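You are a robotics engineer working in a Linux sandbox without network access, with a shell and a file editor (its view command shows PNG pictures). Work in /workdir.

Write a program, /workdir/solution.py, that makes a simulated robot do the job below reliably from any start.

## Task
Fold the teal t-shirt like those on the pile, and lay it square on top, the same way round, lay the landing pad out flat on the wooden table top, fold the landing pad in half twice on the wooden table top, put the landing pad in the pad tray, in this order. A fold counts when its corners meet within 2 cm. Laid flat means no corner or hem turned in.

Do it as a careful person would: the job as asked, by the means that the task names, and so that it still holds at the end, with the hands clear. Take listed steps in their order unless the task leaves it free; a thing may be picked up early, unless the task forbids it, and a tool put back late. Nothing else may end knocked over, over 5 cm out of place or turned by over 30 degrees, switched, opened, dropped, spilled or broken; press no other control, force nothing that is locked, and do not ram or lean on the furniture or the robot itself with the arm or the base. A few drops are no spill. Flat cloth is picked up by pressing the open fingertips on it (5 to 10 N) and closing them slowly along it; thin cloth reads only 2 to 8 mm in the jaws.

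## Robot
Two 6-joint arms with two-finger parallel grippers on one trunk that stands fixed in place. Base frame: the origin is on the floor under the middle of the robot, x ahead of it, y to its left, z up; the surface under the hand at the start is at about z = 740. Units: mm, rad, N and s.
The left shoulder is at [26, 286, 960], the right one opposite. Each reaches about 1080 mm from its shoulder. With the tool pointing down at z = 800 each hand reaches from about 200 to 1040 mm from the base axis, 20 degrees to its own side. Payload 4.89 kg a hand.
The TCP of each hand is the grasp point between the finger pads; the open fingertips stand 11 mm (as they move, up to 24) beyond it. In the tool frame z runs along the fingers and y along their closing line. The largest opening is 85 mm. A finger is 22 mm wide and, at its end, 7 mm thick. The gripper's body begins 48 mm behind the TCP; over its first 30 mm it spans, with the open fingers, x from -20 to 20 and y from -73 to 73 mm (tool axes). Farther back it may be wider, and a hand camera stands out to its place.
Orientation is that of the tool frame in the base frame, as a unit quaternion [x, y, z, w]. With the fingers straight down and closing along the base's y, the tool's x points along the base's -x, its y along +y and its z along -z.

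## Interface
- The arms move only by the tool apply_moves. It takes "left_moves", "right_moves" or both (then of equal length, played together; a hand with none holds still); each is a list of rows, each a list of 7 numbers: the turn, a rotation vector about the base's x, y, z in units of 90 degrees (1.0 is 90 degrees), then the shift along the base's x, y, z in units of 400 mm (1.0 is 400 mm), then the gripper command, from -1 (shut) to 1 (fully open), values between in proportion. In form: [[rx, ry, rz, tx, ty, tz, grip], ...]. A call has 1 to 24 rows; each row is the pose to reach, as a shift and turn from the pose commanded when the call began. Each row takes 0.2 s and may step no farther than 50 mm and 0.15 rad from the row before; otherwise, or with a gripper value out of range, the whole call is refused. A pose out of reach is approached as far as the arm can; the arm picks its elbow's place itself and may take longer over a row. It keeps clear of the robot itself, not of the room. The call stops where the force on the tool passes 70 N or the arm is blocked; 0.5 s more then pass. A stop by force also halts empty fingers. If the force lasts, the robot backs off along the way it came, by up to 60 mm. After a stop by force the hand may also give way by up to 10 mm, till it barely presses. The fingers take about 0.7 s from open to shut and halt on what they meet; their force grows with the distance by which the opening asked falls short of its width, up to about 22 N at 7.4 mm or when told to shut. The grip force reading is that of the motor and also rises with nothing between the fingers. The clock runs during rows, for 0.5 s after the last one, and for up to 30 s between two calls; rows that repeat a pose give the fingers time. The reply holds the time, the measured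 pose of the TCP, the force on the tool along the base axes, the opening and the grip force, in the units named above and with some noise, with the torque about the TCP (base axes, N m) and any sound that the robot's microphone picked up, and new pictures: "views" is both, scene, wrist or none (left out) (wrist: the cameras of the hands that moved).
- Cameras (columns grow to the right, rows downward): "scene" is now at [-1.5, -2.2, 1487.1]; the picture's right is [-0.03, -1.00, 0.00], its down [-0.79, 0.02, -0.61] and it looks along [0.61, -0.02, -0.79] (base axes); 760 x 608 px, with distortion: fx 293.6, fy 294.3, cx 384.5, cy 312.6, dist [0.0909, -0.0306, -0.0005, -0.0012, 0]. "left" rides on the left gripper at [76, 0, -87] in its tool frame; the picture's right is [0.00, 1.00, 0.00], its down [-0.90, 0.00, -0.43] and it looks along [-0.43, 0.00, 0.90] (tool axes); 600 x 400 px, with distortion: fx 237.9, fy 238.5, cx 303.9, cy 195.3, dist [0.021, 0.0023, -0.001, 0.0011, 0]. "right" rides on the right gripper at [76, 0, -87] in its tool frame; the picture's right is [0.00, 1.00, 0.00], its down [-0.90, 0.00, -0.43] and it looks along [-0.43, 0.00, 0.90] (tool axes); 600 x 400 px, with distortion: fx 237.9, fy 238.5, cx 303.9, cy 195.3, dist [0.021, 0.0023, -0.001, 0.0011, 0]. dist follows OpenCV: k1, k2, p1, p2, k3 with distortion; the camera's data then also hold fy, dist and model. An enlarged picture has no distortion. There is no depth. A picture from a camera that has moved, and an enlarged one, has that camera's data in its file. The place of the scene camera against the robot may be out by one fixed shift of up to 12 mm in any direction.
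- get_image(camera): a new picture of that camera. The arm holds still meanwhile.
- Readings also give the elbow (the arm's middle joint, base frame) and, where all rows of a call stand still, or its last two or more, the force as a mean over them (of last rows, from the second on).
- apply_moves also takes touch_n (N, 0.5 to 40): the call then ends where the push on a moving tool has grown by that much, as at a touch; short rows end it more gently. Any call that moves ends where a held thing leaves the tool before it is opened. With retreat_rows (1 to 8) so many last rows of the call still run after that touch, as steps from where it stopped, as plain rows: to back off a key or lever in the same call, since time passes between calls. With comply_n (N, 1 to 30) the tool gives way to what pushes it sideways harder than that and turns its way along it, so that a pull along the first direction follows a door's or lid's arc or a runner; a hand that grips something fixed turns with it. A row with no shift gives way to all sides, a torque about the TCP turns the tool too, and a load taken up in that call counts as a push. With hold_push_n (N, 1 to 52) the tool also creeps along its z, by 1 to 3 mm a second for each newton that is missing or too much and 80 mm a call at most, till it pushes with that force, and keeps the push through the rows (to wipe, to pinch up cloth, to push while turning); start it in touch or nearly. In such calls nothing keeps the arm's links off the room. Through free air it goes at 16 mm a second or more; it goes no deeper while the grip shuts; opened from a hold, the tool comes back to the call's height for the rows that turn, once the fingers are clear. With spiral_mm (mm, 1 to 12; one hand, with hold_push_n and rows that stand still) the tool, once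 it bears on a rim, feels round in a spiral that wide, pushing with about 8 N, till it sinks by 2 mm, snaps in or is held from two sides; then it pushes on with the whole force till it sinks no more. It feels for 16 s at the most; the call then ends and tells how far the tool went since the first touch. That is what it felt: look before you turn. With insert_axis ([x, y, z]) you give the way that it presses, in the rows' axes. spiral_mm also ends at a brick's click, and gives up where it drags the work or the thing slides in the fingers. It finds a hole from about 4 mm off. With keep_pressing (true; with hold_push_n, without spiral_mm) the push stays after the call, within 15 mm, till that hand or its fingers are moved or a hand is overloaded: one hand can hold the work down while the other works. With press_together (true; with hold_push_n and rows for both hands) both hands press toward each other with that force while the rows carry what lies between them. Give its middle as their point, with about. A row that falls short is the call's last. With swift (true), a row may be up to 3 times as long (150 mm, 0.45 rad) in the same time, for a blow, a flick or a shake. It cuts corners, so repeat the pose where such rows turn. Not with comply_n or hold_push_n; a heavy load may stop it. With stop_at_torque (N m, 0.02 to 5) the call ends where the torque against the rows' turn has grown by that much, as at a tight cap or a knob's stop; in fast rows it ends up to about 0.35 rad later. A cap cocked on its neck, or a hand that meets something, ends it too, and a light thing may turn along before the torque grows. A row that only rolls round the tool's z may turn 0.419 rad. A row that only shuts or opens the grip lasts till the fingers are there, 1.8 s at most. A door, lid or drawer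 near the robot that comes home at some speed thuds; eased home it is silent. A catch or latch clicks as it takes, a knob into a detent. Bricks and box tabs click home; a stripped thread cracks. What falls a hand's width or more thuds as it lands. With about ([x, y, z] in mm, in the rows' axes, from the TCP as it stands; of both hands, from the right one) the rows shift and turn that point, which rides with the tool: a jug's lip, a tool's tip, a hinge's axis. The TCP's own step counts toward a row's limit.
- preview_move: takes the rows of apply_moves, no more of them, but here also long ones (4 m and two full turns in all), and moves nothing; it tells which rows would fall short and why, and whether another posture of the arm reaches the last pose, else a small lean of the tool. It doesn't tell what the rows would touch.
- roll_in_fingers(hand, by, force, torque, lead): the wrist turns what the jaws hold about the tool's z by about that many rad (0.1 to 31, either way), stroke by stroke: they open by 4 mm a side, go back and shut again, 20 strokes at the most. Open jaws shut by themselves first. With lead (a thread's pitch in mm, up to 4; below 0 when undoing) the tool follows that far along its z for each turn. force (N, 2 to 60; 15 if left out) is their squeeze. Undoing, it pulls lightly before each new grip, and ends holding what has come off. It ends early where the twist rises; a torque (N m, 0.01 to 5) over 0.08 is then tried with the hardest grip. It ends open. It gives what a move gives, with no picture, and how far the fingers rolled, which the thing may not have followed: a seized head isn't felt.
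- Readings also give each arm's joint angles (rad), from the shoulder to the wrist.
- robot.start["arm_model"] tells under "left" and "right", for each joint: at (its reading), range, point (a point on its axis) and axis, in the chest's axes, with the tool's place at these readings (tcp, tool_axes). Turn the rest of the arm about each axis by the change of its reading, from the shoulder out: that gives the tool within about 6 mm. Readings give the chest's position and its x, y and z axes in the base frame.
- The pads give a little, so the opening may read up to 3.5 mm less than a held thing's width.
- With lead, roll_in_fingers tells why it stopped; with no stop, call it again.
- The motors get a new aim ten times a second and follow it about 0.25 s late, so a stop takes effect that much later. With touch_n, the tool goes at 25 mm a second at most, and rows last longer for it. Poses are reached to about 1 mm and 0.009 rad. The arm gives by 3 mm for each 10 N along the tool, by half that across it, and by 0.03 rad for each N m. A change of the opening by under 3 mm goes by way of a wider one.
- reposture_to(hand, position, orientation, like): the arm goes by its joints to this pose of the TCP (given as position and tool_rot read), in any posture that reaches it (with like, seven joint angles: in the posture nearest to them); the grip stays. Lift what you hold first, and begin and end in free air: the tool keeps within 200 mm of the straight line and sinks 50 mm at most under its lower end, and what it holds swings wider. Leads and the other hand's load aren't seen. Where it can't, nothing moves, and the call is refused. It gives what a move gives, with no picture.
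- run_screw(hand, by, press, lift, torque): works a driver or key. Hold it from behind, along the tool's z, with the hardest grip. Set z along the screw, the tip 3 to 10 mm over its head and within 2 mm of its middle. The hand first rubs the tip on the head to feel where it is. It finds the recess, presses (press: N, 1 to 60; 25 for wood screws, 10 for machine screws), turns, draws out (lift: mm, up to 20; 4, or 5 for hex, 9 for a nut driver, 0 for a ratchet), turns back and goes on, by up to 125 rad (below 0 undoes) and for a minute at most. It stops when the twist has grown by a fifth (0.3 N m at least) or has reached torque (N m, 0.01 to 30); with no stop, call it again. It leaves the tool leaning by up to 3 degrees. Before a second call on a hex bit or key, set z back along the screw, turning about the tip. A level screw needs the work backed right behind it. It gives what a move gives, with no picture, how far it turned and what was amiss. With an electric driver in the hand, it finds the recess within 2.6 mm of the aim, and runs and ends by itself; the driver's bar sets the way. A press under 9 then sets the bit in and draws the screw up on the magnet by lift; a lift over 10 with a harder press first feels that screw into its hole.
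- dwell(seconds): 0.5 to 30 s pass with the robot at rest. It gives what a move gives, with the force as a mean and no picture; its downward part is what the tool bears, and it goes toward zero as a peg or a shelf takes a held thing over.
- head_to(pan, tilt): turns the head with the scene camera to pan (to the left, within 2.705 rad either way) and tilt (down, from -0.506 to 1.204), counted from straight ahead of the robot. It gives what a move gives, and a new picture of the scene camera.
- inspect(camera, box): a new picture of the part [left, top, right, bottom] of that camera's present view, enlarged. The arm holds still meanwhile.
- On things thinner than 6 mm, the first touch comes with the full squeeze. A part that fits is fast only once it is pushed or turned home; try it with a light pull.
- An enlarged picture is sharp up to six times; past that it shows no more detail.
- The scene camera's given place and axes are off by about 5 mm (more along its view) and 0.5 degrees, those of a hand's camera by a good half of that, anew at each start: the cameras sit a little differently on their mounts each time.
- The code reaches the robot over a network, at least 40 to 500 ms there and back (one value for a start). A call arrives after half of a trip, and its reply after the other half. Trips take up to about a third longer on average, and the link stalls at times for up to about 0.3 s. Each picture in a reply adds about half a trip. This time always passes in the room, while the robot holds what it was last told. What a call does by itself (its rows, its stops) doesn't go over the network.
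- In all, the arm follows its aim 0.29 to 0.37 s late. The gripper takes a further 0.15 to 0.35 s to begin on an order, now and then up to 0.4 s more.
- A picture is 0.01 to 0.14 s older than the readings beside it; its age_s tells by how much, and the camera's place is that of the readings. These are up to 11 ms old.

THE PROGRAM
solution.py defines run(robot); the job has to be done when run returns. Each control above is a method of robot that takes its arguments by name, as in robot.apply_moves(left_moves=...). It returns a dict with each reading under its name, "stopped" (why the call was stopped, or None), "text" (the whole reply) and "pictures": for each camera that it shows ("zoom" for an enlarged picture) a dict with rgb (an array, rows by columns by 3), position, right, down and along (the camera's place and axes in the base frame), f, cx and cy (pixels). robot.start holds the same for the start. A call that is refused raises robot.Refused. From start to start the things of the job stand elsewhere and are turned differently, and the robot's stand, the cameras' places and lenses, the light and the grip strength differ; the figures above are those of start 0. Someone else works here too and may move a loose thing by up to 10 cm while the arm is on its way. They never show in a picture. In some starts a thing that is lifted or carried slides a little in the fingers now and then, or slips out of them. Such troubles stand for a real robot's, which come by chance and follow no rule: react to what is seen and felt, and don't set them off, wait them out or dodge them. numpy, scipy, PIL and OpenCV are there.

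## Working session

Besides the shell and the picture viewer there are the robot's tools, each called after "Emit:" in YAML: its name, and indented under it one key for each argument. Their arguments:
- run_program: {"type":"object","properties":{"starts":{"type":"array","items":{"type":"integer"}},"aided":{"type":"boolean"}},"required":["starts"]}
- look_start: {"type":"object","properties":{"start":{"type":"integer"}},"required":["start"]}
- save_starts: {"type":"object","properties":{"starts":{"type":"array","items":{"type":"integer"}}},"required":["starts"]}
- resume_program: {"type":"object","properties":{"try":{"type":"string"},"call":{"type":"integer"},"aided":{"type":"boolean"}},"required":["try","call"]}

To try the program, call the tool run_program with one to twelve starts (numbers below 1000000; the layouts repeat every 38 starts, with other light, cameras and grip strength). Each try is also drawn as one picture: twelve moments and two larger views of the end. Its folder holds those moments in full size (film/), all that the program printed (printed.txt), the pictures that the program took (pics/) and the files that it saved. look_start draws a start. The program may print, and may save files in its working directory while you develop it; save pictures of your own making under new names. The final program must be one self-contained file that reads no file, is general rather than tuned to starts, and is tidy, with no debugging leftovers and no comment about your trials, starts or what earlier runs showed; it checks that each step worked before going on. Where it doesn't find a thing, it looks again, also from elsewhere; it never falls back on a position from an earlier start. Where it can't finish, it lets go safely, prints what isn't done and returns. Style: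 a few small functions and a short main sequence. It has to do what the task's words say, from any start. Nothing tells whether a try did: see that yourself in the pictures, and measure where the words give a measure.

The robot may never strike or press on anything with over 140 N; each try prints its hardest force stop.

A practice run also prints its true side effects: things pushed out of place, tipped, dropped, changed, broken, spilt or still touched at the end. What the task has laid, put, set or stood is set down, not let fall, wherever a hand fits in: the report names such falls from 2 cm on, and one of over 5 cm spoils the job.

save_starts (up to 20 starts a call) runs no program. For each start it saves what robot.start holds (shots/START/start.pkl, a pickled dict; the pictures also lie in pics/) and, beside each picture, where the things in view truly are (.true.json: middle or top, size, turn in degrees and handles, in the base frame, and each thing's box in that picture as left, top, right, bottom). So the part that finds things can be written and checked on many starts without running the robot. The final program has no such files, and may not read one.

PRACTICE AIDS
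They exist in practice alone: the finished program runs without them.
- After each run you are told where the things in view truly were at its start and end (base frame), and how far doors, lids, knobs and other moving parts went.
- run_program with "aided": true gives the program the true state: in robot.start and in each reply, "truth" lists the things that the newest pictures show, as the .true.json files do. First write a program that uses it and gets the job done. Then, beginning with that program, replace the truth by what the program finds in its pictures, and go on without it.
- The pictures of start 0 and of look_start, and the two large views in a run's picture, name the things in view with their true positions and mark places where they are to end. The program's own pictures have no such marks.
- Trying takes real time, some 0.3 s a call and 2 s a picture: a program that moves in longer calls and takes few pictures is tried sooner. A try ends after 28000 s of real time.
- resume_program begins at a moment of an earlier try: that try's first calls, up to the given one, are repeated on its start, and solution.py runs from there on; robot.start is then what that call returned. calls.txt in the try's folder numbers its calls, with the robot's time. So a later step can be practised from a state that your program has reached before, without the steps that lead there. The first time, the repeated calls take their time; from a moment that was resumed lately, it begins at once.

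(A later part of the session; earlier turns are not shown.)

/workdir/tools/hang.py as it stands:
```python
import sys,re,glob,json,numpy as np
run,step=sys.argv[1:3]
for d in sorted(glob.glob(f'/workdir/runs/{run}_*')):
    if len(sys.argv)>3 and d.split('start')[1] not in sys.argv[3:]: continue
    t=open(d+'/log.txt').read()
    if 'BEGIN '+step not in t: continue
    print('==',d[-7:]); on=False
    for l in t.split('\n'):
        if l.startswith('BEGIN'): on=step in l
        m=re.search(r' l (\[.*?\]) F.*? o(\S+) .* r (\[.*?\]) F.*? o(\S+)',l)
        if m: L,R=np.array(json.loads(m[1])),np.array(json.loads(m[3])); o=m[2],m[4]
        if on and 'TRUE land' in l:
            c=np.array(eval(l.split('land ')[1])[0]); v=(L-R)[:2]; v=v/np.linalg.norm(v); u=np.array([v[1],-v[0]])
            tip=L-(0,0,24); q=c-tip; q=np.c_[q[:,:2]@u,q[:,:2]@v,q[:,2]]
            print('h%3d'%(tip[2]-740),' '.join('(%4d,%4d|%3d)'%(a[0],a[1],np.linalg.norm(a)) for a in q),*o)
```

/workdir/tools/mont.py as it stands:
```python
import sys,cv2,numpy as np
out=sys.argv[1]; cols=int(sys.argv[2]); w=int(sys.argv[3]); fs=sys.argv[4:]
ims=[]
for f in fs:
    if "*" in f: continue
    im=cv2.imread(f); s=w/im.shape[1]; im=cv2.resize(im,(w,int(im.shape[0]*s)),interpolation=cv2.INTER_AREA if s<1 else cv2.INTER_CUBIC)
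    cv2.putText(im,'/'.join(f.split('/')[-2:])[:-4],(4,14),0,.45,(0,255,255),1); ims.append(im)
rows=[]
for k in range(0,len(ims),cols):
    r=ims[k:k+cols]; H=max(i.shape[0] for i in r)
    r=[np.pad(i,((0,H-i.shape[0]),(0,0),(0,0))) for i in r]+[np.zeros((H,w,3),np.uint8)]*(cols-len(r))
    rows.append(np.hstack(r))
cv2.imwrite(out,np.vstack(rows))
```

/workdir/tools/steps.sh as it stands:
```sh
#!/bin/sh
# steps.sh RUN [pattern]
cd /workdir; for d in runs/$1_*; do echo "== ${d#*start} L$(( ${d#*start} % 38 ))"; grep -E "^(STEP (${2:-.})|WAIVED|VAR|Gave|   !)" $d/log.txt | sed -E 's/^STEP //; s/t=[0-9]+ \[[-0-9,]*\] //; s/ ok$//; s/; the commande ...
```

Emit:
run_program:
  starts: [76,78,79,80,83,84,85,86,88,89,92,98]
  aided: true

```text
start 76: the program ran to its end; ended at 209 s after 105 calls; force stops 0; side effects: none; picture: runs/024_start76/film.png
truly, at the start (base frame, mm): teal t-shirt middle [606.0, -300.0, 742.0], its own corners (two of the hem, then the upper outer ends) [[375.0, -133.0, 742.0], [375.0, -466.0, 742.0], [721.0, -552.0, 743.0], [721.0, -47.0, 743.0]], the middle of its top edge [809.0, -300.0, 742.0], 100% lying open; landing pad middle [520.0, 118.0, 741.0], its own corners [[302.0, 285.0, 731.0], [355.0, -93.0, 741.0], [729.0, -44.0, 744.0], [675.0, 334.0, 741.0]], 100% lying open; wooden table top top [705.0, -300.0, 740.0], turned -90.0 degrees; pad tray top [910.0, 336.0, 744.0], turned -171.0 degrees
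truly, at the end (base frame, mm): teal t-shirt middle [546.0, -914.0, 779.0], its own corners (two of the hem, then the upper outer ends) [[484.0, -904.0, 742.0], [483.0, -975.0, 742.0], [544.0, -975.0, 741.0], [518.0, -863.0, 741.0]], the middle of its top edge [625.0, -973.0, 744.0], 19% lying open; landing pad middle [916.0, 336.0, 750.0], its own corners [[817.0, 399.0, 745.0], [857.0, 430.0, 748.0], [810.0, 422.0, 745.0], [810.0, 409.0, 746.0]], 28% lying open; wooden table top top [705.0, -300.0, 740.0], turned -90.0 degrees; pad tray top [910.0, 336.0, 744.0], turned -171.0 degrees; folded teal t-shirt middle [545.0, -704.0, 771.0], turned -89.0 degrees; folded teal t-shirt middle [555.0, -700.0, 750.0], turned -91.0 degrees

start 78: the program ran to its end; ended at 244 s after 104 calls; force stops 0; side effects: none; picture: runs/024_start78/film.png
truly, at the start (base frame, mm): teal t-shirt middle [506.0, -150.0, 742.0], its own corners (two of the hem, then the upper outer ends) [[275.0, 17.0, 742.0], [275.0, -317.0, 742.0], [621.0, -402.0, 743.0], [621.0, 102.0, 743.0]], the middle of its top edge [709.0, -150.0, 742.0], 100% lying open; landing pad middle [399.0, 246.0, 740.0], its own corners [[210.0, 445.0, 731.0], [207.0, 63.0, 728.0], [581.0, 54.0, 747.0], [586.0, 435.0, 741.0]], 100% lying open; wooden table top top [605.0, -150.0, 740.0], turned -90.0 degrees; pad tray top [803.0, 288.0, 744.0], turned -163.0 degrees; pad tray middle [803.0, 288.0, 757.0], turned -163.0 degrees; folded teal t-shirt middle [445.0, -555.0, 771.0], turned -89.0 degrees; folded teal t-shirt middle [455.0, -551.0, 750.0], turned -91.0 degrees
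truly, at the end (base frame, mm): teal t-shirt middle [456.0, -786.0, 778.0], its own corners (two of the hem, then the upper outer ends) [[369.0, -739.0, 742.0], [373.0, -825.0, 742.0], [452.0, -838.0, 741.0], [444.0, -712.0, 741.0]], the middle of its top edge [487.0, -843.0, 748.0], 18% lying open; landing pad middle [815.0, 283.0, 748.0], its own corners [[694.0, 344.0, 745.0], [717.0, 355.0, 747.0], [701.0, 329.0, 749.0], [699.0, 330.0, 747.0]], 27% lying open; wooden table top top [605.0, -150.0, 740.0], turned -90.0 degrees; pad tray top [803.0, 288.0, 744.0], turned -163.0 degrees; folded teal t-shirt middle [445.0, -555.0, 771.0], turned -89.0 degrees; folded teal t-shirt middle [455.0, -551.0, 750.0], turned -91.0 degrees

start 79: the program ran to its end; ended at 337 s after 149 calls; force stops 0; side effects: none; picture: runs/024_start79/film.png
truly, at the start (base frame, mm): teal t-shirt middle [606.0, -150.0, 742.0], its own corners (two of the hem, then the upper outer ends) [[375.0, 17.0, 742.0], [375.0, -316.0, 742.0], [721.0, -402.0, 743.0], [721.0, 102.0, 743.0]], the middle of its top edge [809.0, -150.0, 742.0], 100% lying open; landing pad middle [483.0, 261.0, 739.0], its own corners [[313.0, 435.0, 686.0], [313.0, 56.0, 731.0], [686.0, 92.0, 748.0], [644.0, 471.0, 741.0]], 100% lying open; wooden table top top [705.0, -150.0, 740.0], turned -90.0 degrees; pad tray top [868.0, 253.0, 744.0], turned 1.0 degrees; pad tray middle [868.0, 253.0, 757.0], turned 1.0 degrees; folded teal t-shirt middle [545.0, -555.0, 771.0], turned -89.0 degrees; folded teal t-shirt middle [555.0, -551.0, 750.0], turned -91.0 degrees
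truly, at the end (base frame, mm): teal t-shirt middle [540.0, -789.0, 778.0], its own corners (two of the hem, then the upper outer ends) [[490.0, -775.0, 741.0], [472.0, -804.0, 742.0], [591.0, -867.0, 741.0], [552.0, -710.0, 741.0]], the middle of its top edge [624.0, -760.0, 742.0], 19% lying open; landing pad middle [683.0, -140.0, 750.0], its own corners [[531.0, -14.0, 741.0], [669.0, -152.0, 753.0], [750.0, -309.0, 747.0], [717.0, -1.0, 743.0]], 46% lying open; wooden table top top [705.0, -150.0, 740.0], turned -90.0 degrees; pad tray top [868.0, 253.0, 744.0], turned 1.0 degrees; pad tray middle [868.0, 253.0, 757.0], turned 1.0 degrees; folded teal t-shirt middle [555.0, -551.0, 750.0], turned -91.0 degrees; folded teal t-shirt middle [545.0, -555.0, 771.0], turned -89.0 degrees

start 80: the program ran to its end; ended at 353 s after 164 calls; force stops 0; side effects: none; picture: runs/024_start80/film.png
truly, at the start (base frame, mm): teal t-shirt middle [606.0, -300.0, 742.0], its own corners (two of the hem, then the upper outer ends) [[375.0, -133.0, 742.0], [375.0, -466.0, 742.0], [721.0, -552.0, 743.0], [721.0, -47.0, 742.0]], the middle of its top edge [809.0, -300.0, 742.0], 100% lying open; landing pad middle [531.0, 105.0, 741.0], its own corners [[324.0, 289.0, 741.0], [350.0, -92.0, 741.0], [727.0, -72.0, 746.0], [702.0, 308.0, 741.0]], 100% lying open; wooden table top top [705.0, -300.0, 740.0], turned -90.0 degrees; pad tray top [895.0, 173.0, 744.0], turned -64.0 degrees; pad tray middle [895.0, 173.0, 757.0], turned -64.0 degrees; folded teal t-shirt middle [545.0, -704.0, 771.0], turned -89.0 degrees; folded teal t-shirt middle [555.0, -700.0, 750.0], turned -91.0 degrees
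truly, at the end (base frame, mm): teal t-shirt middle [548.0, -939.0, 776.0], its own corners (two of the hem, then the upper outer ends) [[455.0, -886.0, 742.0], [478.0, -978.0, 742.0], [546.0, -1013.0, 741.0], [555.0, -877.0, 741.0]], the middle of its top edge [578.0, -888.0, 745.0], 18% lying open; landing pad middle [659.0, -173.0, 746.0], its own corners [[657.0, -12.0, 746.0], [620.0, -334.0, 743.0], [549.0, -346.0, 741.0], [598.0, -11.0, 741.0]], 50% lying open; wooden table top top [705.0, -300.0, 740.0], turned -90.0 degrees; pad tray top [895.0, 173.0, 744.0], turned -64.0 degrees; folded teal t-shirt middle [545.0, -704.0, 771.0], turned -89.0 degrees; folded teal t-shirt middle [555.0, -700.0, 750.0], turned -91.0 degrees

start 83: the program ran to its end; ended at 365 s after 170 calls; force stops 0; side effects: none; picture: runs/024_start83/film.png
truly, at the start (base frame, mm): teal t-shirt middle [556.0, -200.0, 742.0], its own corners (two of the hem, then the upper outer ends) [[325.0, -33.0, 742.0], [325.0, -366.0, 742.0], [671.0, -452.0, 743.0], [671.0, 52.0, 743.0]], the middle of its top edge [759.0, -200.0, 742.0], 100% lying open; landing pad middle [432.0, 218.0, 739.0], its own corners [[259.0, 431.0, 727.0], [267.0, 52.0, 686.0], [598.0, 13.0, 749.0], [631.0, 393.0, 741.0]], 99% lying open; wooden table top top [655.0, -200.0, 740.0], turned -90.0 degrees; pad tray top [787.0, 396.0, 744.0], turned 6.0 degrees; pad tray middle [787.0, 396.0, 757.0], turned 6.0 degrees
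truly, at the end (base frame, mm): teal t-shirt middle [486.0, -801.0, 766.0], its own corners (two of the hem, then the upper outer ends) [[426.0, -829.0, 742.0], [430.0, -906.0, 742.0], [475.0, -889.0, 741.0], [461.0, -769.0, 741.0]], the middle of its top edge [565.0, -876.0, 758.0], 23% lying open; landing pad middle [596.0, -43.0, 741.0], its own corners [[437.0, -261.0, 744.0], [766.0, -188.0, 741.0], [754.0, 168.0, 742.0], [381.0, 103.0, 743.0]], 100% lying open; wooden table top top [655.0, -200.0, 740.0], turned -90.0 degrees; pad tray top [787.0, 396.0, 744.0], turned 6.0 degrees; folded teal t-shirt middle [495.0, -605.0, 771.0], turned -89.0 degrees; folded teal t-shirt middle [505.0, -601.0, 750.0], turned -91.0 degrees; pad tray middle [787.0, 396.0, 757.0], turned 6.0 degrees

start 84: the program ran to its end; ended at 219 s after 104 calls; force stops 0; side effects: none; picture: runs/024_start84/film.png
truly, at the start (base frame, mm): teal t-shirt middle [506.0, -250.0, 742.0], its own corners (two of the hem, then the upper outer ends) [[275.0, -83.0, 742.0], [275.0, -416.0, 742.0], [621.0, -502.0, 743.0], [621.0, 2.0, 743.0]], the middle of its top edge [709.0, -250.0, 742.0], 100% lying open; landing pad middle [379.0, 159.0, 738.0], its own corners [[212.0, 336.0, 685.0], [209.0, -44.0, 726.0], [580.0, -13.0, 748.0], [543.0, 367.0, 741.0]], 98% lying open; wooden table top top [605.0, -250.0, 740.0], turned -90.0 degrees; pad tray top [732.0, 375.0, 744.0], turned -18.0 degrees; pad tray middle [732.0, 375.0, 757.0], turned -18.0 degrees
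truly, at the end (base frame, mm): teal t-shirt middle [497.0, -857.0, 767.0], its own corners (two of the hem, then the upper outer ends) [[439.0, -882.0, 742.0], [398.0, -917.0, 742.0], [489.0, -931.0, 741.0], [463.0, -812.0, 741.0]], the middle of its top edge [520.0, -838.0, 746.0], 21% lying open; landing pad middle [743.0, 374.0, 748.0], its own corners [[620.0, 330.0, 745.0], [636.0, 322.0, 750.0], [643.0, 300.0, 750.0], [642.0, 293.0, 745.0]], 28% lying open; wooden table top top [605.0, -250.0, 740.0], turned -90.0 degrees; pad tray top [732.0, 375.0, 744.0], turned -18.0 degrees; folded teal t-shirt middle [445.0, -655.0, 771.0], turned -89.0 degrees; folded teal t-shirt middle [455.0, -651.0, 750.0], turned -91.0 degrees; pad tray middle [732.0, 375.0, 757.0], turned -18.0 degrees

start 85: the program ran to its end; ended at 212 s after 105 calls; force stops 0; side effects: none; picture: runs/024_start85/film.png
truly, at the start (base frame, mm): teal t-shirt middle [556.0, -200.0, 742.0], its own corners (two of the hem, then the upper outer ends) [[325.0, -33.0, 742.0], [325.0, -367.0, 742.0], [671.0, -452.0, 743.0], [671.0, 52.0, 743.0]], the middle of its top edge [759.0, -200.0, 742.0], 100% lying open; landing pad middle [457.0, 218.0, 740.0], its own corners [[319.0, 458.0, 741.0], [259.0, 90.0, 690.0], [587.0, -12.0, 747.0], [684.0, 356.0, 741.0]], 100% lying open; wooden table top top [655.0, -200.0, 740.0], turned -90.0 degrees; pad tray top [830.0, 377.0, 744.0], turned 174.0 degrees; pad tray middle [830.0, 377.0, 757.0], turned 174.0 degrees
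truly, at the end (base frame, mm): teal t-shirt middle [489.0, -828.0, 775.0], its own corners (two of the hem, then the upper outer ends) [[426.0, -803.0, 742.0], [407.0, -885.0, 742.0], [481.0, -895.0, 741.0], [480.0, -805.0, 741.0]], the middle of its top edge [605.0, -780.0, 752.0], 19% lying open; landing pad middle [837.0, 363.0, 748.0], its own corners [[745.0, 460.0, 745.0], [773.0, 464.0, 748.0], [751.0, 449.0, 749.0], [749.0, 454.0, 747.0]], 27% lying open; wooden table top top [655.0, -200.0, 740.0], turned -90.0 degrees; pad tray top [830.0, 377.0, 744.0], turned 173.0 degrees; folded teal t-shirt middle [495.0, -605.0, 771.0], turned -89.0 degrees; folded teal t-shirt middle [505.0, -601.0, 750.0], turned -91.0 degrees

start 86: the program ran to its end; ended at 220 s after 108 calls; force stops 0; side effects: none; picture: runs/024_start86/film.png
truly, at the start (base frame, mm): teal t-shirt middle [606.0, -100.0, 742.0], its own corners (two of the hem, then the upper outer ends) [[375.0, 67.0, 742.0], [375.0, -266.0, 742.0], [721.0, -352.0, 743.0], [721.0, 152.0, 743.0]], the middle of its top edge [809.0, -100.0, 742.0], 100% lying open; landing pad middle [505.0, 331.0, 741.0], its own corners [[309.0, 525.0, 733.0], [315.0, 143.0, 738.0], [692.0, 144.0, 749.0], [686.0, 526.0, 741.0]], 100% lying open; wooden table top top [705.0, -100.0, 740.0], turned -90.0 degrees; pad tray top [856.0, 327.0, 744.0], turned -1.0 degrees; folded teal t-shirt middle [545.0, -505.0, 771.0], turned -89.0 degrees; folded teal t-shirt middle [555.0, -501.0, 750.0], turned -91.0 degrees; pad tray middle [856.0, 327.0, 757.0], turned -1.0 degrees
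truly, at the end (base frame, mm): teal t-shirt middle [547.0, -729.0, 776.0], its own corners (two of the hem, then the upper outer ends) [[474.0, -705.0, 741.0], [462.0, -804.0, 741.0], [542.0, -801.0, 741.0], [525.0, -700.0, 741.0]], the middle of its top edge [609.0, -768.0, 745.0], 18% lying open; landing pad middle [875.0, 311.0, 748.0], its own corners [[776.0, 376.0, 745.0], [801.0, 395.0, 750.0], [777.0, 402.0, 747.0], [773.0, 402.0, 745.0]], 28% lying open; wooden table top top [705.0, -100.0, 740.0], turned -90.0 degrees; pad tray top [856.0, 327.0, 744.0], turned -1.0 degrees; folded teal t-shirt middle [545.0, -505.0, 771.0], turned -89.0 degrees; folded teal t-shirt middle [555.0, -501.0, 750.0], turned -91.0 degrees

start 88: the program ran to its end; ended at 212 s after 104 calls; force stops 0; side effects: none; picture: runs/024_start88/film.png
truly, at the start (base frame, mm): teal t-shirt middle [656.0, -200.0, 742.0], its own corners (two of the hem, then the upper outer ends) [[425.0, -33.0, 742.0], [425.0, -367.0, 742.0], [771.0, -452.0, 743.0], [771.0, 52.0, 743.0]], the middle of its top edge [859.0, -200.0, 742.0], 100% lying open; landing pad middle [559.0, 209.0, 741.0], its own corners [[356.0, 395.0, 732.0], [376.0, 14.0, 741.0], [754.0, 30.0, 752.0], [732.0, 410.0, 741.0]], 100% lying open; wooden table top top [755.0, -200.0, 740.0], turned -90.0 degrees; pad tray top [894.0, 444.0, 744.0], turned -5.0 degrees; pad tray middle [894.0, 444.0, 757.0], turned -5.0 degrees; folded teal t-shirt middle [595.0, -605.0, 771.0], turned -89.0 degrees; folded teal t-shirt middle [605.0, -601.0, 750.0], turned -91.0 degrees
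truly, at the end (base frame, mm): teal t-shirt middle [599.0, -822.0, 778.0], its own corners (two of the hem, then the upper outer ends) [[539.0, -819.0, 742.0], [542.0, -871.0, 741.0], [599.0, -897.0, 741.0], [576.0, -796.0, 741.0]], the middle of its top edge [686.0, -872.0, 744.0], 19% lying open; landing pad middle [889.0, 449.0, 748.0], its own corners [[804.0, 537.0, 745.0], [856.0, 547.0, 750.0], [801.0, 554.0, 748.0], [800.0, 555.0, 745.0]], 29% lying open; wooden table top top [755.0, -200.0, 740.0], turned -90.0 degrees; pad tray top [894.0, 444.0, 744.0], turned -5.0 degrees; folded teal t-shirt middle [595.0, -605.0, 771.0], turned -89.0 degrees; folded teal t-shirt middle [605.0, -601.0, 750.0], turned -91.0 degrees

start 89: the program ran to its end; ended at 190 s after 99 calls; force stops 0; side effects: none; picture: runs/024_start89/film.png
truly, at the start (base frame, mm): teal t-shirt middle [656.0, -150.0, 742.0], its own corners (two of the hem, then the upper outer ends) [[425.0, 17.0, 742.0], [425.0, -316.0, 742.0], [771.0, -402.0, 743.0], [771.0, 102.0, 743.0]], the middle of its top edge [859.0, -150.0, 742.0], 100% lying open; landing pad middle [537.0, 264.0, 739.0], its own corners [[363.0, 434.0, 687.0], [367.0, 57.0, 738.0], [742.0, 98.0, 748.0], [695.0, 477.0, 741.0]], 100% lying open; wooden table top top [755.0, -150.0, 740.0], turned -90.0 degrees; pad tray top [918.0, 357.0, 744.0], turned -106.0 degrees; folded teal t-shirt middle [595.0, -555.0, 771.0], turned -89.0 degrees; folded teal t-shirt middle [605.0, -551.0, 750.0], turned -91.0 degrees
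truly, at the end (base frame, mm): teal t-shirt middle [597.0, -774.0, 776.0], its own corners (two of the hem, then the upper outer ends) [[550.0, -756.0, 741.0], [533.0, -786.0, 741.0], [598.0, -833.0, 741.0], [568.0, -726.0, 741.0]], the middle of its top edge [669.0, -828.0, 745.0], 19% lying open; landing pad middle [563.0, 419.0, 750.0], its own corners [[532.0, 553.0, 741.0], [523.0, 535.0, 743.0], [437.0, 412.0, 762.0], [499.0, 381.0, 747.0]], 30% lying open; wooden table top top [755.0, -150.0, 740.0], turned -90.0 degrees; pad tray top [918.0, 357.0, 744.0], turned -106.0 degrees; folded teal t-shirt middle [595.0, -555.0, 771.0], turned -89.0 degrees; folded teal t-shirt middle [605.0, -551.0, 750.0], turned -91.0 degrees

start 92: the program ran to its end; ended at 212 s after 105 calls; force stops 0; side effects: none; picture: runs/024_start92/film.png
truly, at the start (base frame, mm): teal t-shirt middle [606.0, -200.0, 742.0], its own corners (two of the hem, then the upper outer ends) [[375.0, -33.0, 742.0], [375.0, -366.0, 742.0], [721.0, -452.0, 743.0], [721.0, 52.0, 743.0]], the middle of its top edge [809.0, -200.0, 742.0], 100% lying open; landing pad middle [511.0, 218.0, 741.0], its own corners [[309.0, 405.0, 733.0], [327.0, 24.0, 741.0], [705.0, 38.0, 751.0], [685.0, 418.0, 741.0]], 100% lying open; wooden table top top [705.0, -200.0, 740.0], turned -90.0 degrees; pad tray top [870.0, 402.0, 744.0], turned 13.0 degrees
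truly, at the end (base frame, mm): teal t-shirt middle [542.0, -831.0, 775.0], its own corners (two of the hem, then the upper outer ends) [[461.0, -845.0, 741.0], [422.0, -895.0, 742.0], [554.0, -954.0, 741.0], [517.0, -801.0, 741.0]], the middle of its top edge [617.0, -836.0, 743.0], 22% lying open; landing pad middle [876.0, 399.0, 749.0], its own corners [[761.0, 478.0, 745.0], [784.0, 468.0, 751.0], [768.0, 456.0, 749.0], [763.0, 457.0, 747.0]], 27% lying open; wooden table top top [705.0, -200.0, 740.0], turned -90.0 degrees; pad tray top [870.0, 402.0, 744.0], turned 13.0 degrees; folded teal t-shirt middle [545.0, -605.0, 771.0], turned -89.0 degrees; folded teal t-shirt middle [555.0, -601.0, 750.0], turned -91.0 degrees

start 98: the program ran to its end; ended at 362 s after 189 calls; force stops 0; side effects: none; picture: runs/024_start98/film.png
truly, at the start (base frame, mm): teal t-shirt middle [656.0, -250.0, 742.0], its own corners (two of the hem, then the upper outer ends) [[425.0, -83.0, 742.0], [425.0, -416.0, 742.0], [771.0, -502.0, 743.0], [771.0, 3.0, 743.0]], the middle of its top edge [859.0, -250.0, 742.0], 100% lying open; landing pad middle [545.0, 165.0, 739.0], its own corners [[396.0, 399.0, 741.0], [366.0, 26.0, 683.0], [683.0, -58.0, 753.0], [764.0, 313.0, 741.0]], 100% lying open; wooden table top top [755.0, -250.0, 740.0], turned -90.0 degrees; pad tray top [905.0, 350.0, 744.0], turned 34.0 degrees; pad tray middle [905.0, 350.0, 757.0], turned 34.0 degrees; folded teal t-shirt middle [595.0, -654.0, 771.0], turned -89.0 degrees; folded teal t-shirt middle [605.0, -650.0, 750.0], turned -91.0 degrees
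truly, at the end (base frame, mm): teal t-shirt middle [599.0, -861.0, 777.0], its own corners (two of the hem, then the upper outer ends) [[521.0, -831.0, 742.0], [528.0, -875.0, 741.0], [603.0, -934.0, 741.0], [563.0, -823.0, 741.0]], the middle of its top edge [679.0, -906.0, 743.0], 18% lying open; landing pad middle [689.0, -51.0, 742.0], its own corners [[520.0, 160.0, 741.0], [506.0, -216.0, 744.0], [786.0, -250.0, 742.0], [779.0, 113.0, 746.0]], 84% lying open; wooden table top top [755.0, -250.0, 740.0], turned -90.0 degrees; pad tray top [905.0, 350.0, 744.0], turned 34.0 degrees; folded teal t-shirt middle [595.0, -654.0, 771.0], turned -89.0 degrees; folded teal t-shirt middle [605.0, -650.0, 750.0], turned -91.0 degrees
```

```bash
cd /workdir; tools/steps.sh 024 'fold_a|put|squ|pairs a|strip|ridge|lay' | sed -E 's/size.*sides/sides/; s/FAIL the pad does not lie flat//'
```

```text
== 76 L0
VAR mode 0 u -6
lay_flat -0.00 sides [378,382,377,380] top 4 open 1.00
pairs after [17,4] [9,19] bottom [-84,-77]
strip centres top 12.2 bottom 0.7
strip low -1.6 top -35.7
ridge o 3.0 2.7
fold_again 0.19 size [209,193] corners [[-4,-17],[21,12],[-13,8],[-3,-2]] max 38 top 28 open 0.28
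put_in_tray 0.12 size [216,193] corners [[-8,-15],[35,11],[-13,9],[-14,-4]] max 52 top 41 open 0.28
== 78 L2
VAR mode 1 u -6
lay_flat -0.01 sides [376,380,377,378] top 4 open 1.00
pairs after [-6,14] [-5,7] bottom [-56,-55]
strip centres top 9.5 bottom -0.7
strip low -4.9 top -14.4
ridge o 3.2 2.9
fold_again 0.31 size [203,192] corners [[-1,7],[16,12],[-7,-8],[-8,-10]] max 33 top 36 open 0.28
put_in_tray 0.30 size [210,191] corners [[-7,7],[18,11],[-5,-10],[-6,-8]] max 31 top 40 open 0.27
== 79 L3
VAR mode 2 u -6
lay_flat -0.02 sides [377,379,377,378] top 4 open 1.00
pairs after [13,5] [11,14] bottom [-79,-82]
strip centres top 10.1 bottom 0.9
strip low -2.6 top -35.2
fold_again 0.02 size [284,267] corners [[121,118],[-102,-118],[-120,-122],[102,122]] max 340 top 25 open 0.51 FAIL a pinch missed the pad
lay_flat 0.45 sides [302,364,28,326] top 45 open 0.54 
lay_flat 0.26 sides [225,222,181,349] top 39 open 0.52 
   ! call 132 stopped in row 5 (right hand): the held thing left the tool
lay_flat 0.26 sides [199,195,164,345] top 75 open 0.47 FAIL the pad slipped out
lay_flat 0.26 sides [188,195,161,284] top 88 open 0.43 FAIL there is no room for the pad
Gave up there is no room for the pad
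== 80 L4
VAR mode 3 u -6
lay_flat 0.03 sides [360,290,360,383] top 79 open 0.94 FAIL there is no room for the pad
lay_flat -0.02 sides [376,374,375,377] top 8 open 1.00
pairs after [11,2] [12,12] bottom [-80,-83]
strip centres top 11.1 bottom 4.2
strip low -6.6 top -39.2
fold_again 0.45 size [285,266] corners [[154,58],[-140,-67],[-154,-59],[141,69]] max 330 top 22 open 0.51 FAIL a pinch missed the pad
lay_flat 0.45 sides [25,310,18,316] top 86 open 0.43 FAIL there is no room for the pad
lay_flat -0.10 sides [21,363,31,373] top 34 open 0.50 
lay_flat -0.10 sides [21,293,30,266] top 83 open 0.39 FAIL there is no room for the pad
lay_flat -0.05 sides [59,324,72,339] top 40 open 0.50 
Gave up the pad does not lie flat
== 83 L7
VAR mode 0 u -2
lay_flat -0.04 sides [376,378,377,379] top 5 open 1.00
pairs after [8,-1] [13,16] bottom [-77,-76]
strip centres top 11.7 bottom 4.3
strip low -0.4 top -37.8
fold_again 0.11 size [283,266] corners [[126,108],[-107,-104],[-131,-117],[112,113]] max 341 top 25 open 0.51 FAIL a pinch missed the pad
   ! call 80 stopped in row 1 (left hand): the force on the tool changed by as much as was asked
lay_flat 0.05 sides [29,351,18,345] top 30 open 0.50 
lay_flat -0.02 sides [52,357,24,378] top 30 open 0.53 
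lay_flat -0.41 sides [80,330,288,320] top 34 open 0.44 
lay_flat 0.14 sides [368,337,356,379] top 14 open 1.00 
== 84 L8
VAR mode 1 u -2
lay_flat -0.02 sides [376,380,376,377] top 4 open 1.00
pairs after [-6,8] [-5,7] bottom [-71,-43]
strip centres top 8.5 bottom 1.5
strip low -1.2 top -15.5
ridge o 3.9 3.8
fold_again 1.19 size [197,214] corners [[10,17],[0,5],[-11,-10],[1,-12]] max 42 top 30 open 0.27
put_in_tray 1.34 size [212,224] corners [[15,19],[11,2],[-9,-10],[-16,-11]] max 43 top 35 open 0.28
== 85 L9
VAR mode 2 u -2
lay_flat -0.00 sides [376,381,378,377] top 6 open 1.00
pairs after [-2,13] [-5,6] bottom [-59,-59]
strip centres top 8.9 bottom -0.5
strip low -4.3 top -14.0
ridge o 4.7 3.3
fold_again -0.08 size [199,191] corners [[-5,2],[14,10],[-4,-7],[-5,-4]] max 25 top 35 open 0.27
put_in_tray -0.06 size [213,193] corners [[-10,3],[18,8],[-3,-8],[-5,-3]] max 28 top 37 open 0.27
== 86 L10
VAR mode 3 u -2
lay_flat -0.01 sides [377,379,376,377] top 5 open 1.00
pairs after [12,5] [11,12] bottom [-79,-80]
strip centres top 11.8 bottom 3.4
strip low 0.3 top -30.3
ridge o 2.4 3.6
fold_again -0.00 size [201,201] corners [[-2,-16],[8,-5],[-2,10],[-4,11]] max 27 top 37 open 0.28
put_in_tray 0.06 size [212,198] corners [[-7,-17],[19,0],[-4,9],[-8,9]] max 32 top 37 open 0.28
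== 88 L12
VAR mode 0 u 2
lay_flat -0.01 sides [376,381,378,380] top 4 open 1.00
pairs after [17,5] [12,15] bottom [-70,-70]
strip centres top 11.1 bottom 1.4
strip low -0.1 top -38.5
ridge o 2.8 3.1
fold_again 0.01 size [207,197] corners [[-3,-18],[25,10],[-10,8],[-12,0]] max 40 top 36 open 0.27
put_in_tray -0.15 size [215,202] corners [[-9,-13],[40,5],[-15,4],[-16,4]] max 57 top 33 open 0.29
== 89 L13
VAR mode 1 u 2
lay_flat -0.01 sides [376,381,377,377] top 5 open 1.00
pairs after [15,3] [9,14] bottom [-79,-68]
strip centres top 13.6 bottom 4.7
strip low -1.5 top -39.5
ridge o 9.0 2.5
fold_again -0.26 size [225,205] corners [[12,89],[8,69],[-44,-72],[24,-86]] max 175 top 44 open 0.30
lay_flat -0.26 sides [175,20,150,69] top 44 open 0.30 FAIL the pad shows no corners to take it by
lay_flat -0.26 sides [175,20,150,69] top 44 open 0.30 FAIL the pad shows no corners to take it by
lay_flat -0.26 sides [175,20,150,69] top 44 open 0.30 FAIL the pad shows no corners to take it by
lay_flat -0.26 sides [175,20,150,69] top 44 open 0.30 FAIL the pad shows no corners to take it by
Gave up the pad shows no corners to take it by
== 92 L16
VAR mode 2 u 2
lay_flat -0.01 sides [378,380,378,379] top 4 open 1.00
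pairs after [-1,11] [-4,9] bottom [-58,-56]
strip centres top 10.7 bottom 0.7
strip low -1.0 top -15.3
ridge o 4.0 2.6
fold_again 0.24 size [204,192] corners [[9,15],[9,5],[-6,-10],[-11,-10]] max 32 top 35 open 0.27
put_in_tray 0.19 size [217,187] corners [[-5,15],[15,0],[-3,-8],[-7,-6]] max 26 top 44 open 0.27
== 98 L22
VAR mode 3 u 2
lay_flat -0.02 sides [377,380,378,380] top 4 open 1.00
pairs after [-13,8] [-6,7] bottom [-65,-52]
strip centres top 7.0 bottom -0.2
strip low -3.6 top -10.6
ridge o 2.7 3.1
fold_again 0.64 size [212,227] corners [[10,80],[-3,58],[-32,-61],[25,-77]] max 158 top 36 open 0.29
lay_flat 0.51 sides [210,51,131,97] top 34 open 0.32 
lay_flat 0.43 sides [349,104,281,74] top 42 open 0.41 
lay_flat 0.74 sides [354,360,337,358] top 24 open 0.49 
lay_flat -0.08 sides [263,376,282,363] top 17 open 0.84 
Gave up the pad does not lie flat
```

```bash
cd /workdir; for s in 79 80 83; do grep -B3 "STEP fold_again" runs/024_start$s/log.txt | grep '#' | tail -1| cut -c1-150; done; python3 tools/hang.py 024 fold_again 76 86 88 85 | grep -v '^h 5'; python3 tools/mont.py /tmp/m.png 4 420 runs/024_start{76,83,86,85}/*_roll.png runs/024_start{76,88,86,85}/*hang_left.png runs/024_start{76,88,86,85}/*fold_again.png runs/024_start{76,88,86,85}/*put_in_tray.png
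```

```text
       #80 t=180 w=546 l [498,-12,766] F[2,0,2] o2.6 g10 r [632,-126,765] F[2,-1,4] o0.3 g1
       #92 t=193 w=600 l [494,-8,766] F[2,1,4] o2.6 g31 r [631,-126,766] F[0,-2,3] o0.1 g26
       #79 t=169 w=548 l [510,44,768] F[0,-1,3] o2.4 g25 r [637,-71,766] F[0,2,5] o0.2 g0
== start76
h  4 ( 185,  -8|185) (-139,  23|141) (-160,  31|163) ( 176,  15|176) 3.6 3.2
h210 (  19, -17|183) ( -13,  18|136) ( -11,  10|180) (  14,   4|183) 3.0 3.6
h  5 (-179, -18|180) (-156,  11|157) (-190,   5|190) (-180,  -3|180) 3.5 3.6
== start85
h  6 ( 178,   7|178) (-155,   4|155) (-163,  -1|163) ( 166,   5|166) 7.6 3.4
h210 (  -1,   5|181) ( -24,  15|147) ( -15,  -3|172) (  -7,   3|171) 4.7 3.3
h211 (   8,   2|182) ( -18,  16|147) ( -11,  -5|172) (   0,   0|172) 4.7 3.3
h211 (   3,   2|182) ( -21,  14|148) ( -13,  -6|172) (  -4,   0|172) 4.7 3.3
h  7 (-185,  -2|185) (-165,   7|165) (-182, -11|183) (-184,  -8|184) 4.7 3.4
== start86
h  2 ( 168,   0|168) (-152,  -5|152) (-163,   8|164) ( 161,  15|162) 3.7 3.6
h210 (  16, -19|184) (  -6,  -4|153) (  -6,   5|169) (  11,   9|170) 2.4 3.6
h210 (  13, -19|185) (  -9,  -4|153) ( -11,   5|169) (   6,   8|171) 2.4 3.6
h  6 (-182, -23|184) (-173, -13|174) (-182,   1|182) (-184,   3|184) 2.4 3.6
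== start88
h  4 ( 177,   6|177) (-149,  11|149) (-175,  22|176) ( 163,  31|166) 5.4 3.1
h210 (   6,  -6|189) ( -26,  21|143) ( -27,  12|187) (   1,  13|189) 2.8 3.1
h210 (  16, -14|189) ( -29,  16|142) ( -16,   6|186) (  14,   5|187) 2.8 3.1
h210 (   9, -14|188) ( -31,  16|143) ( -21,   6|186) (   8,   6|188) 2.8 3.1
h  5 (-186, -21|188) (-162,  10|162) (-196,   4|197) (-196,  -3|196) 2.8 3.1
```

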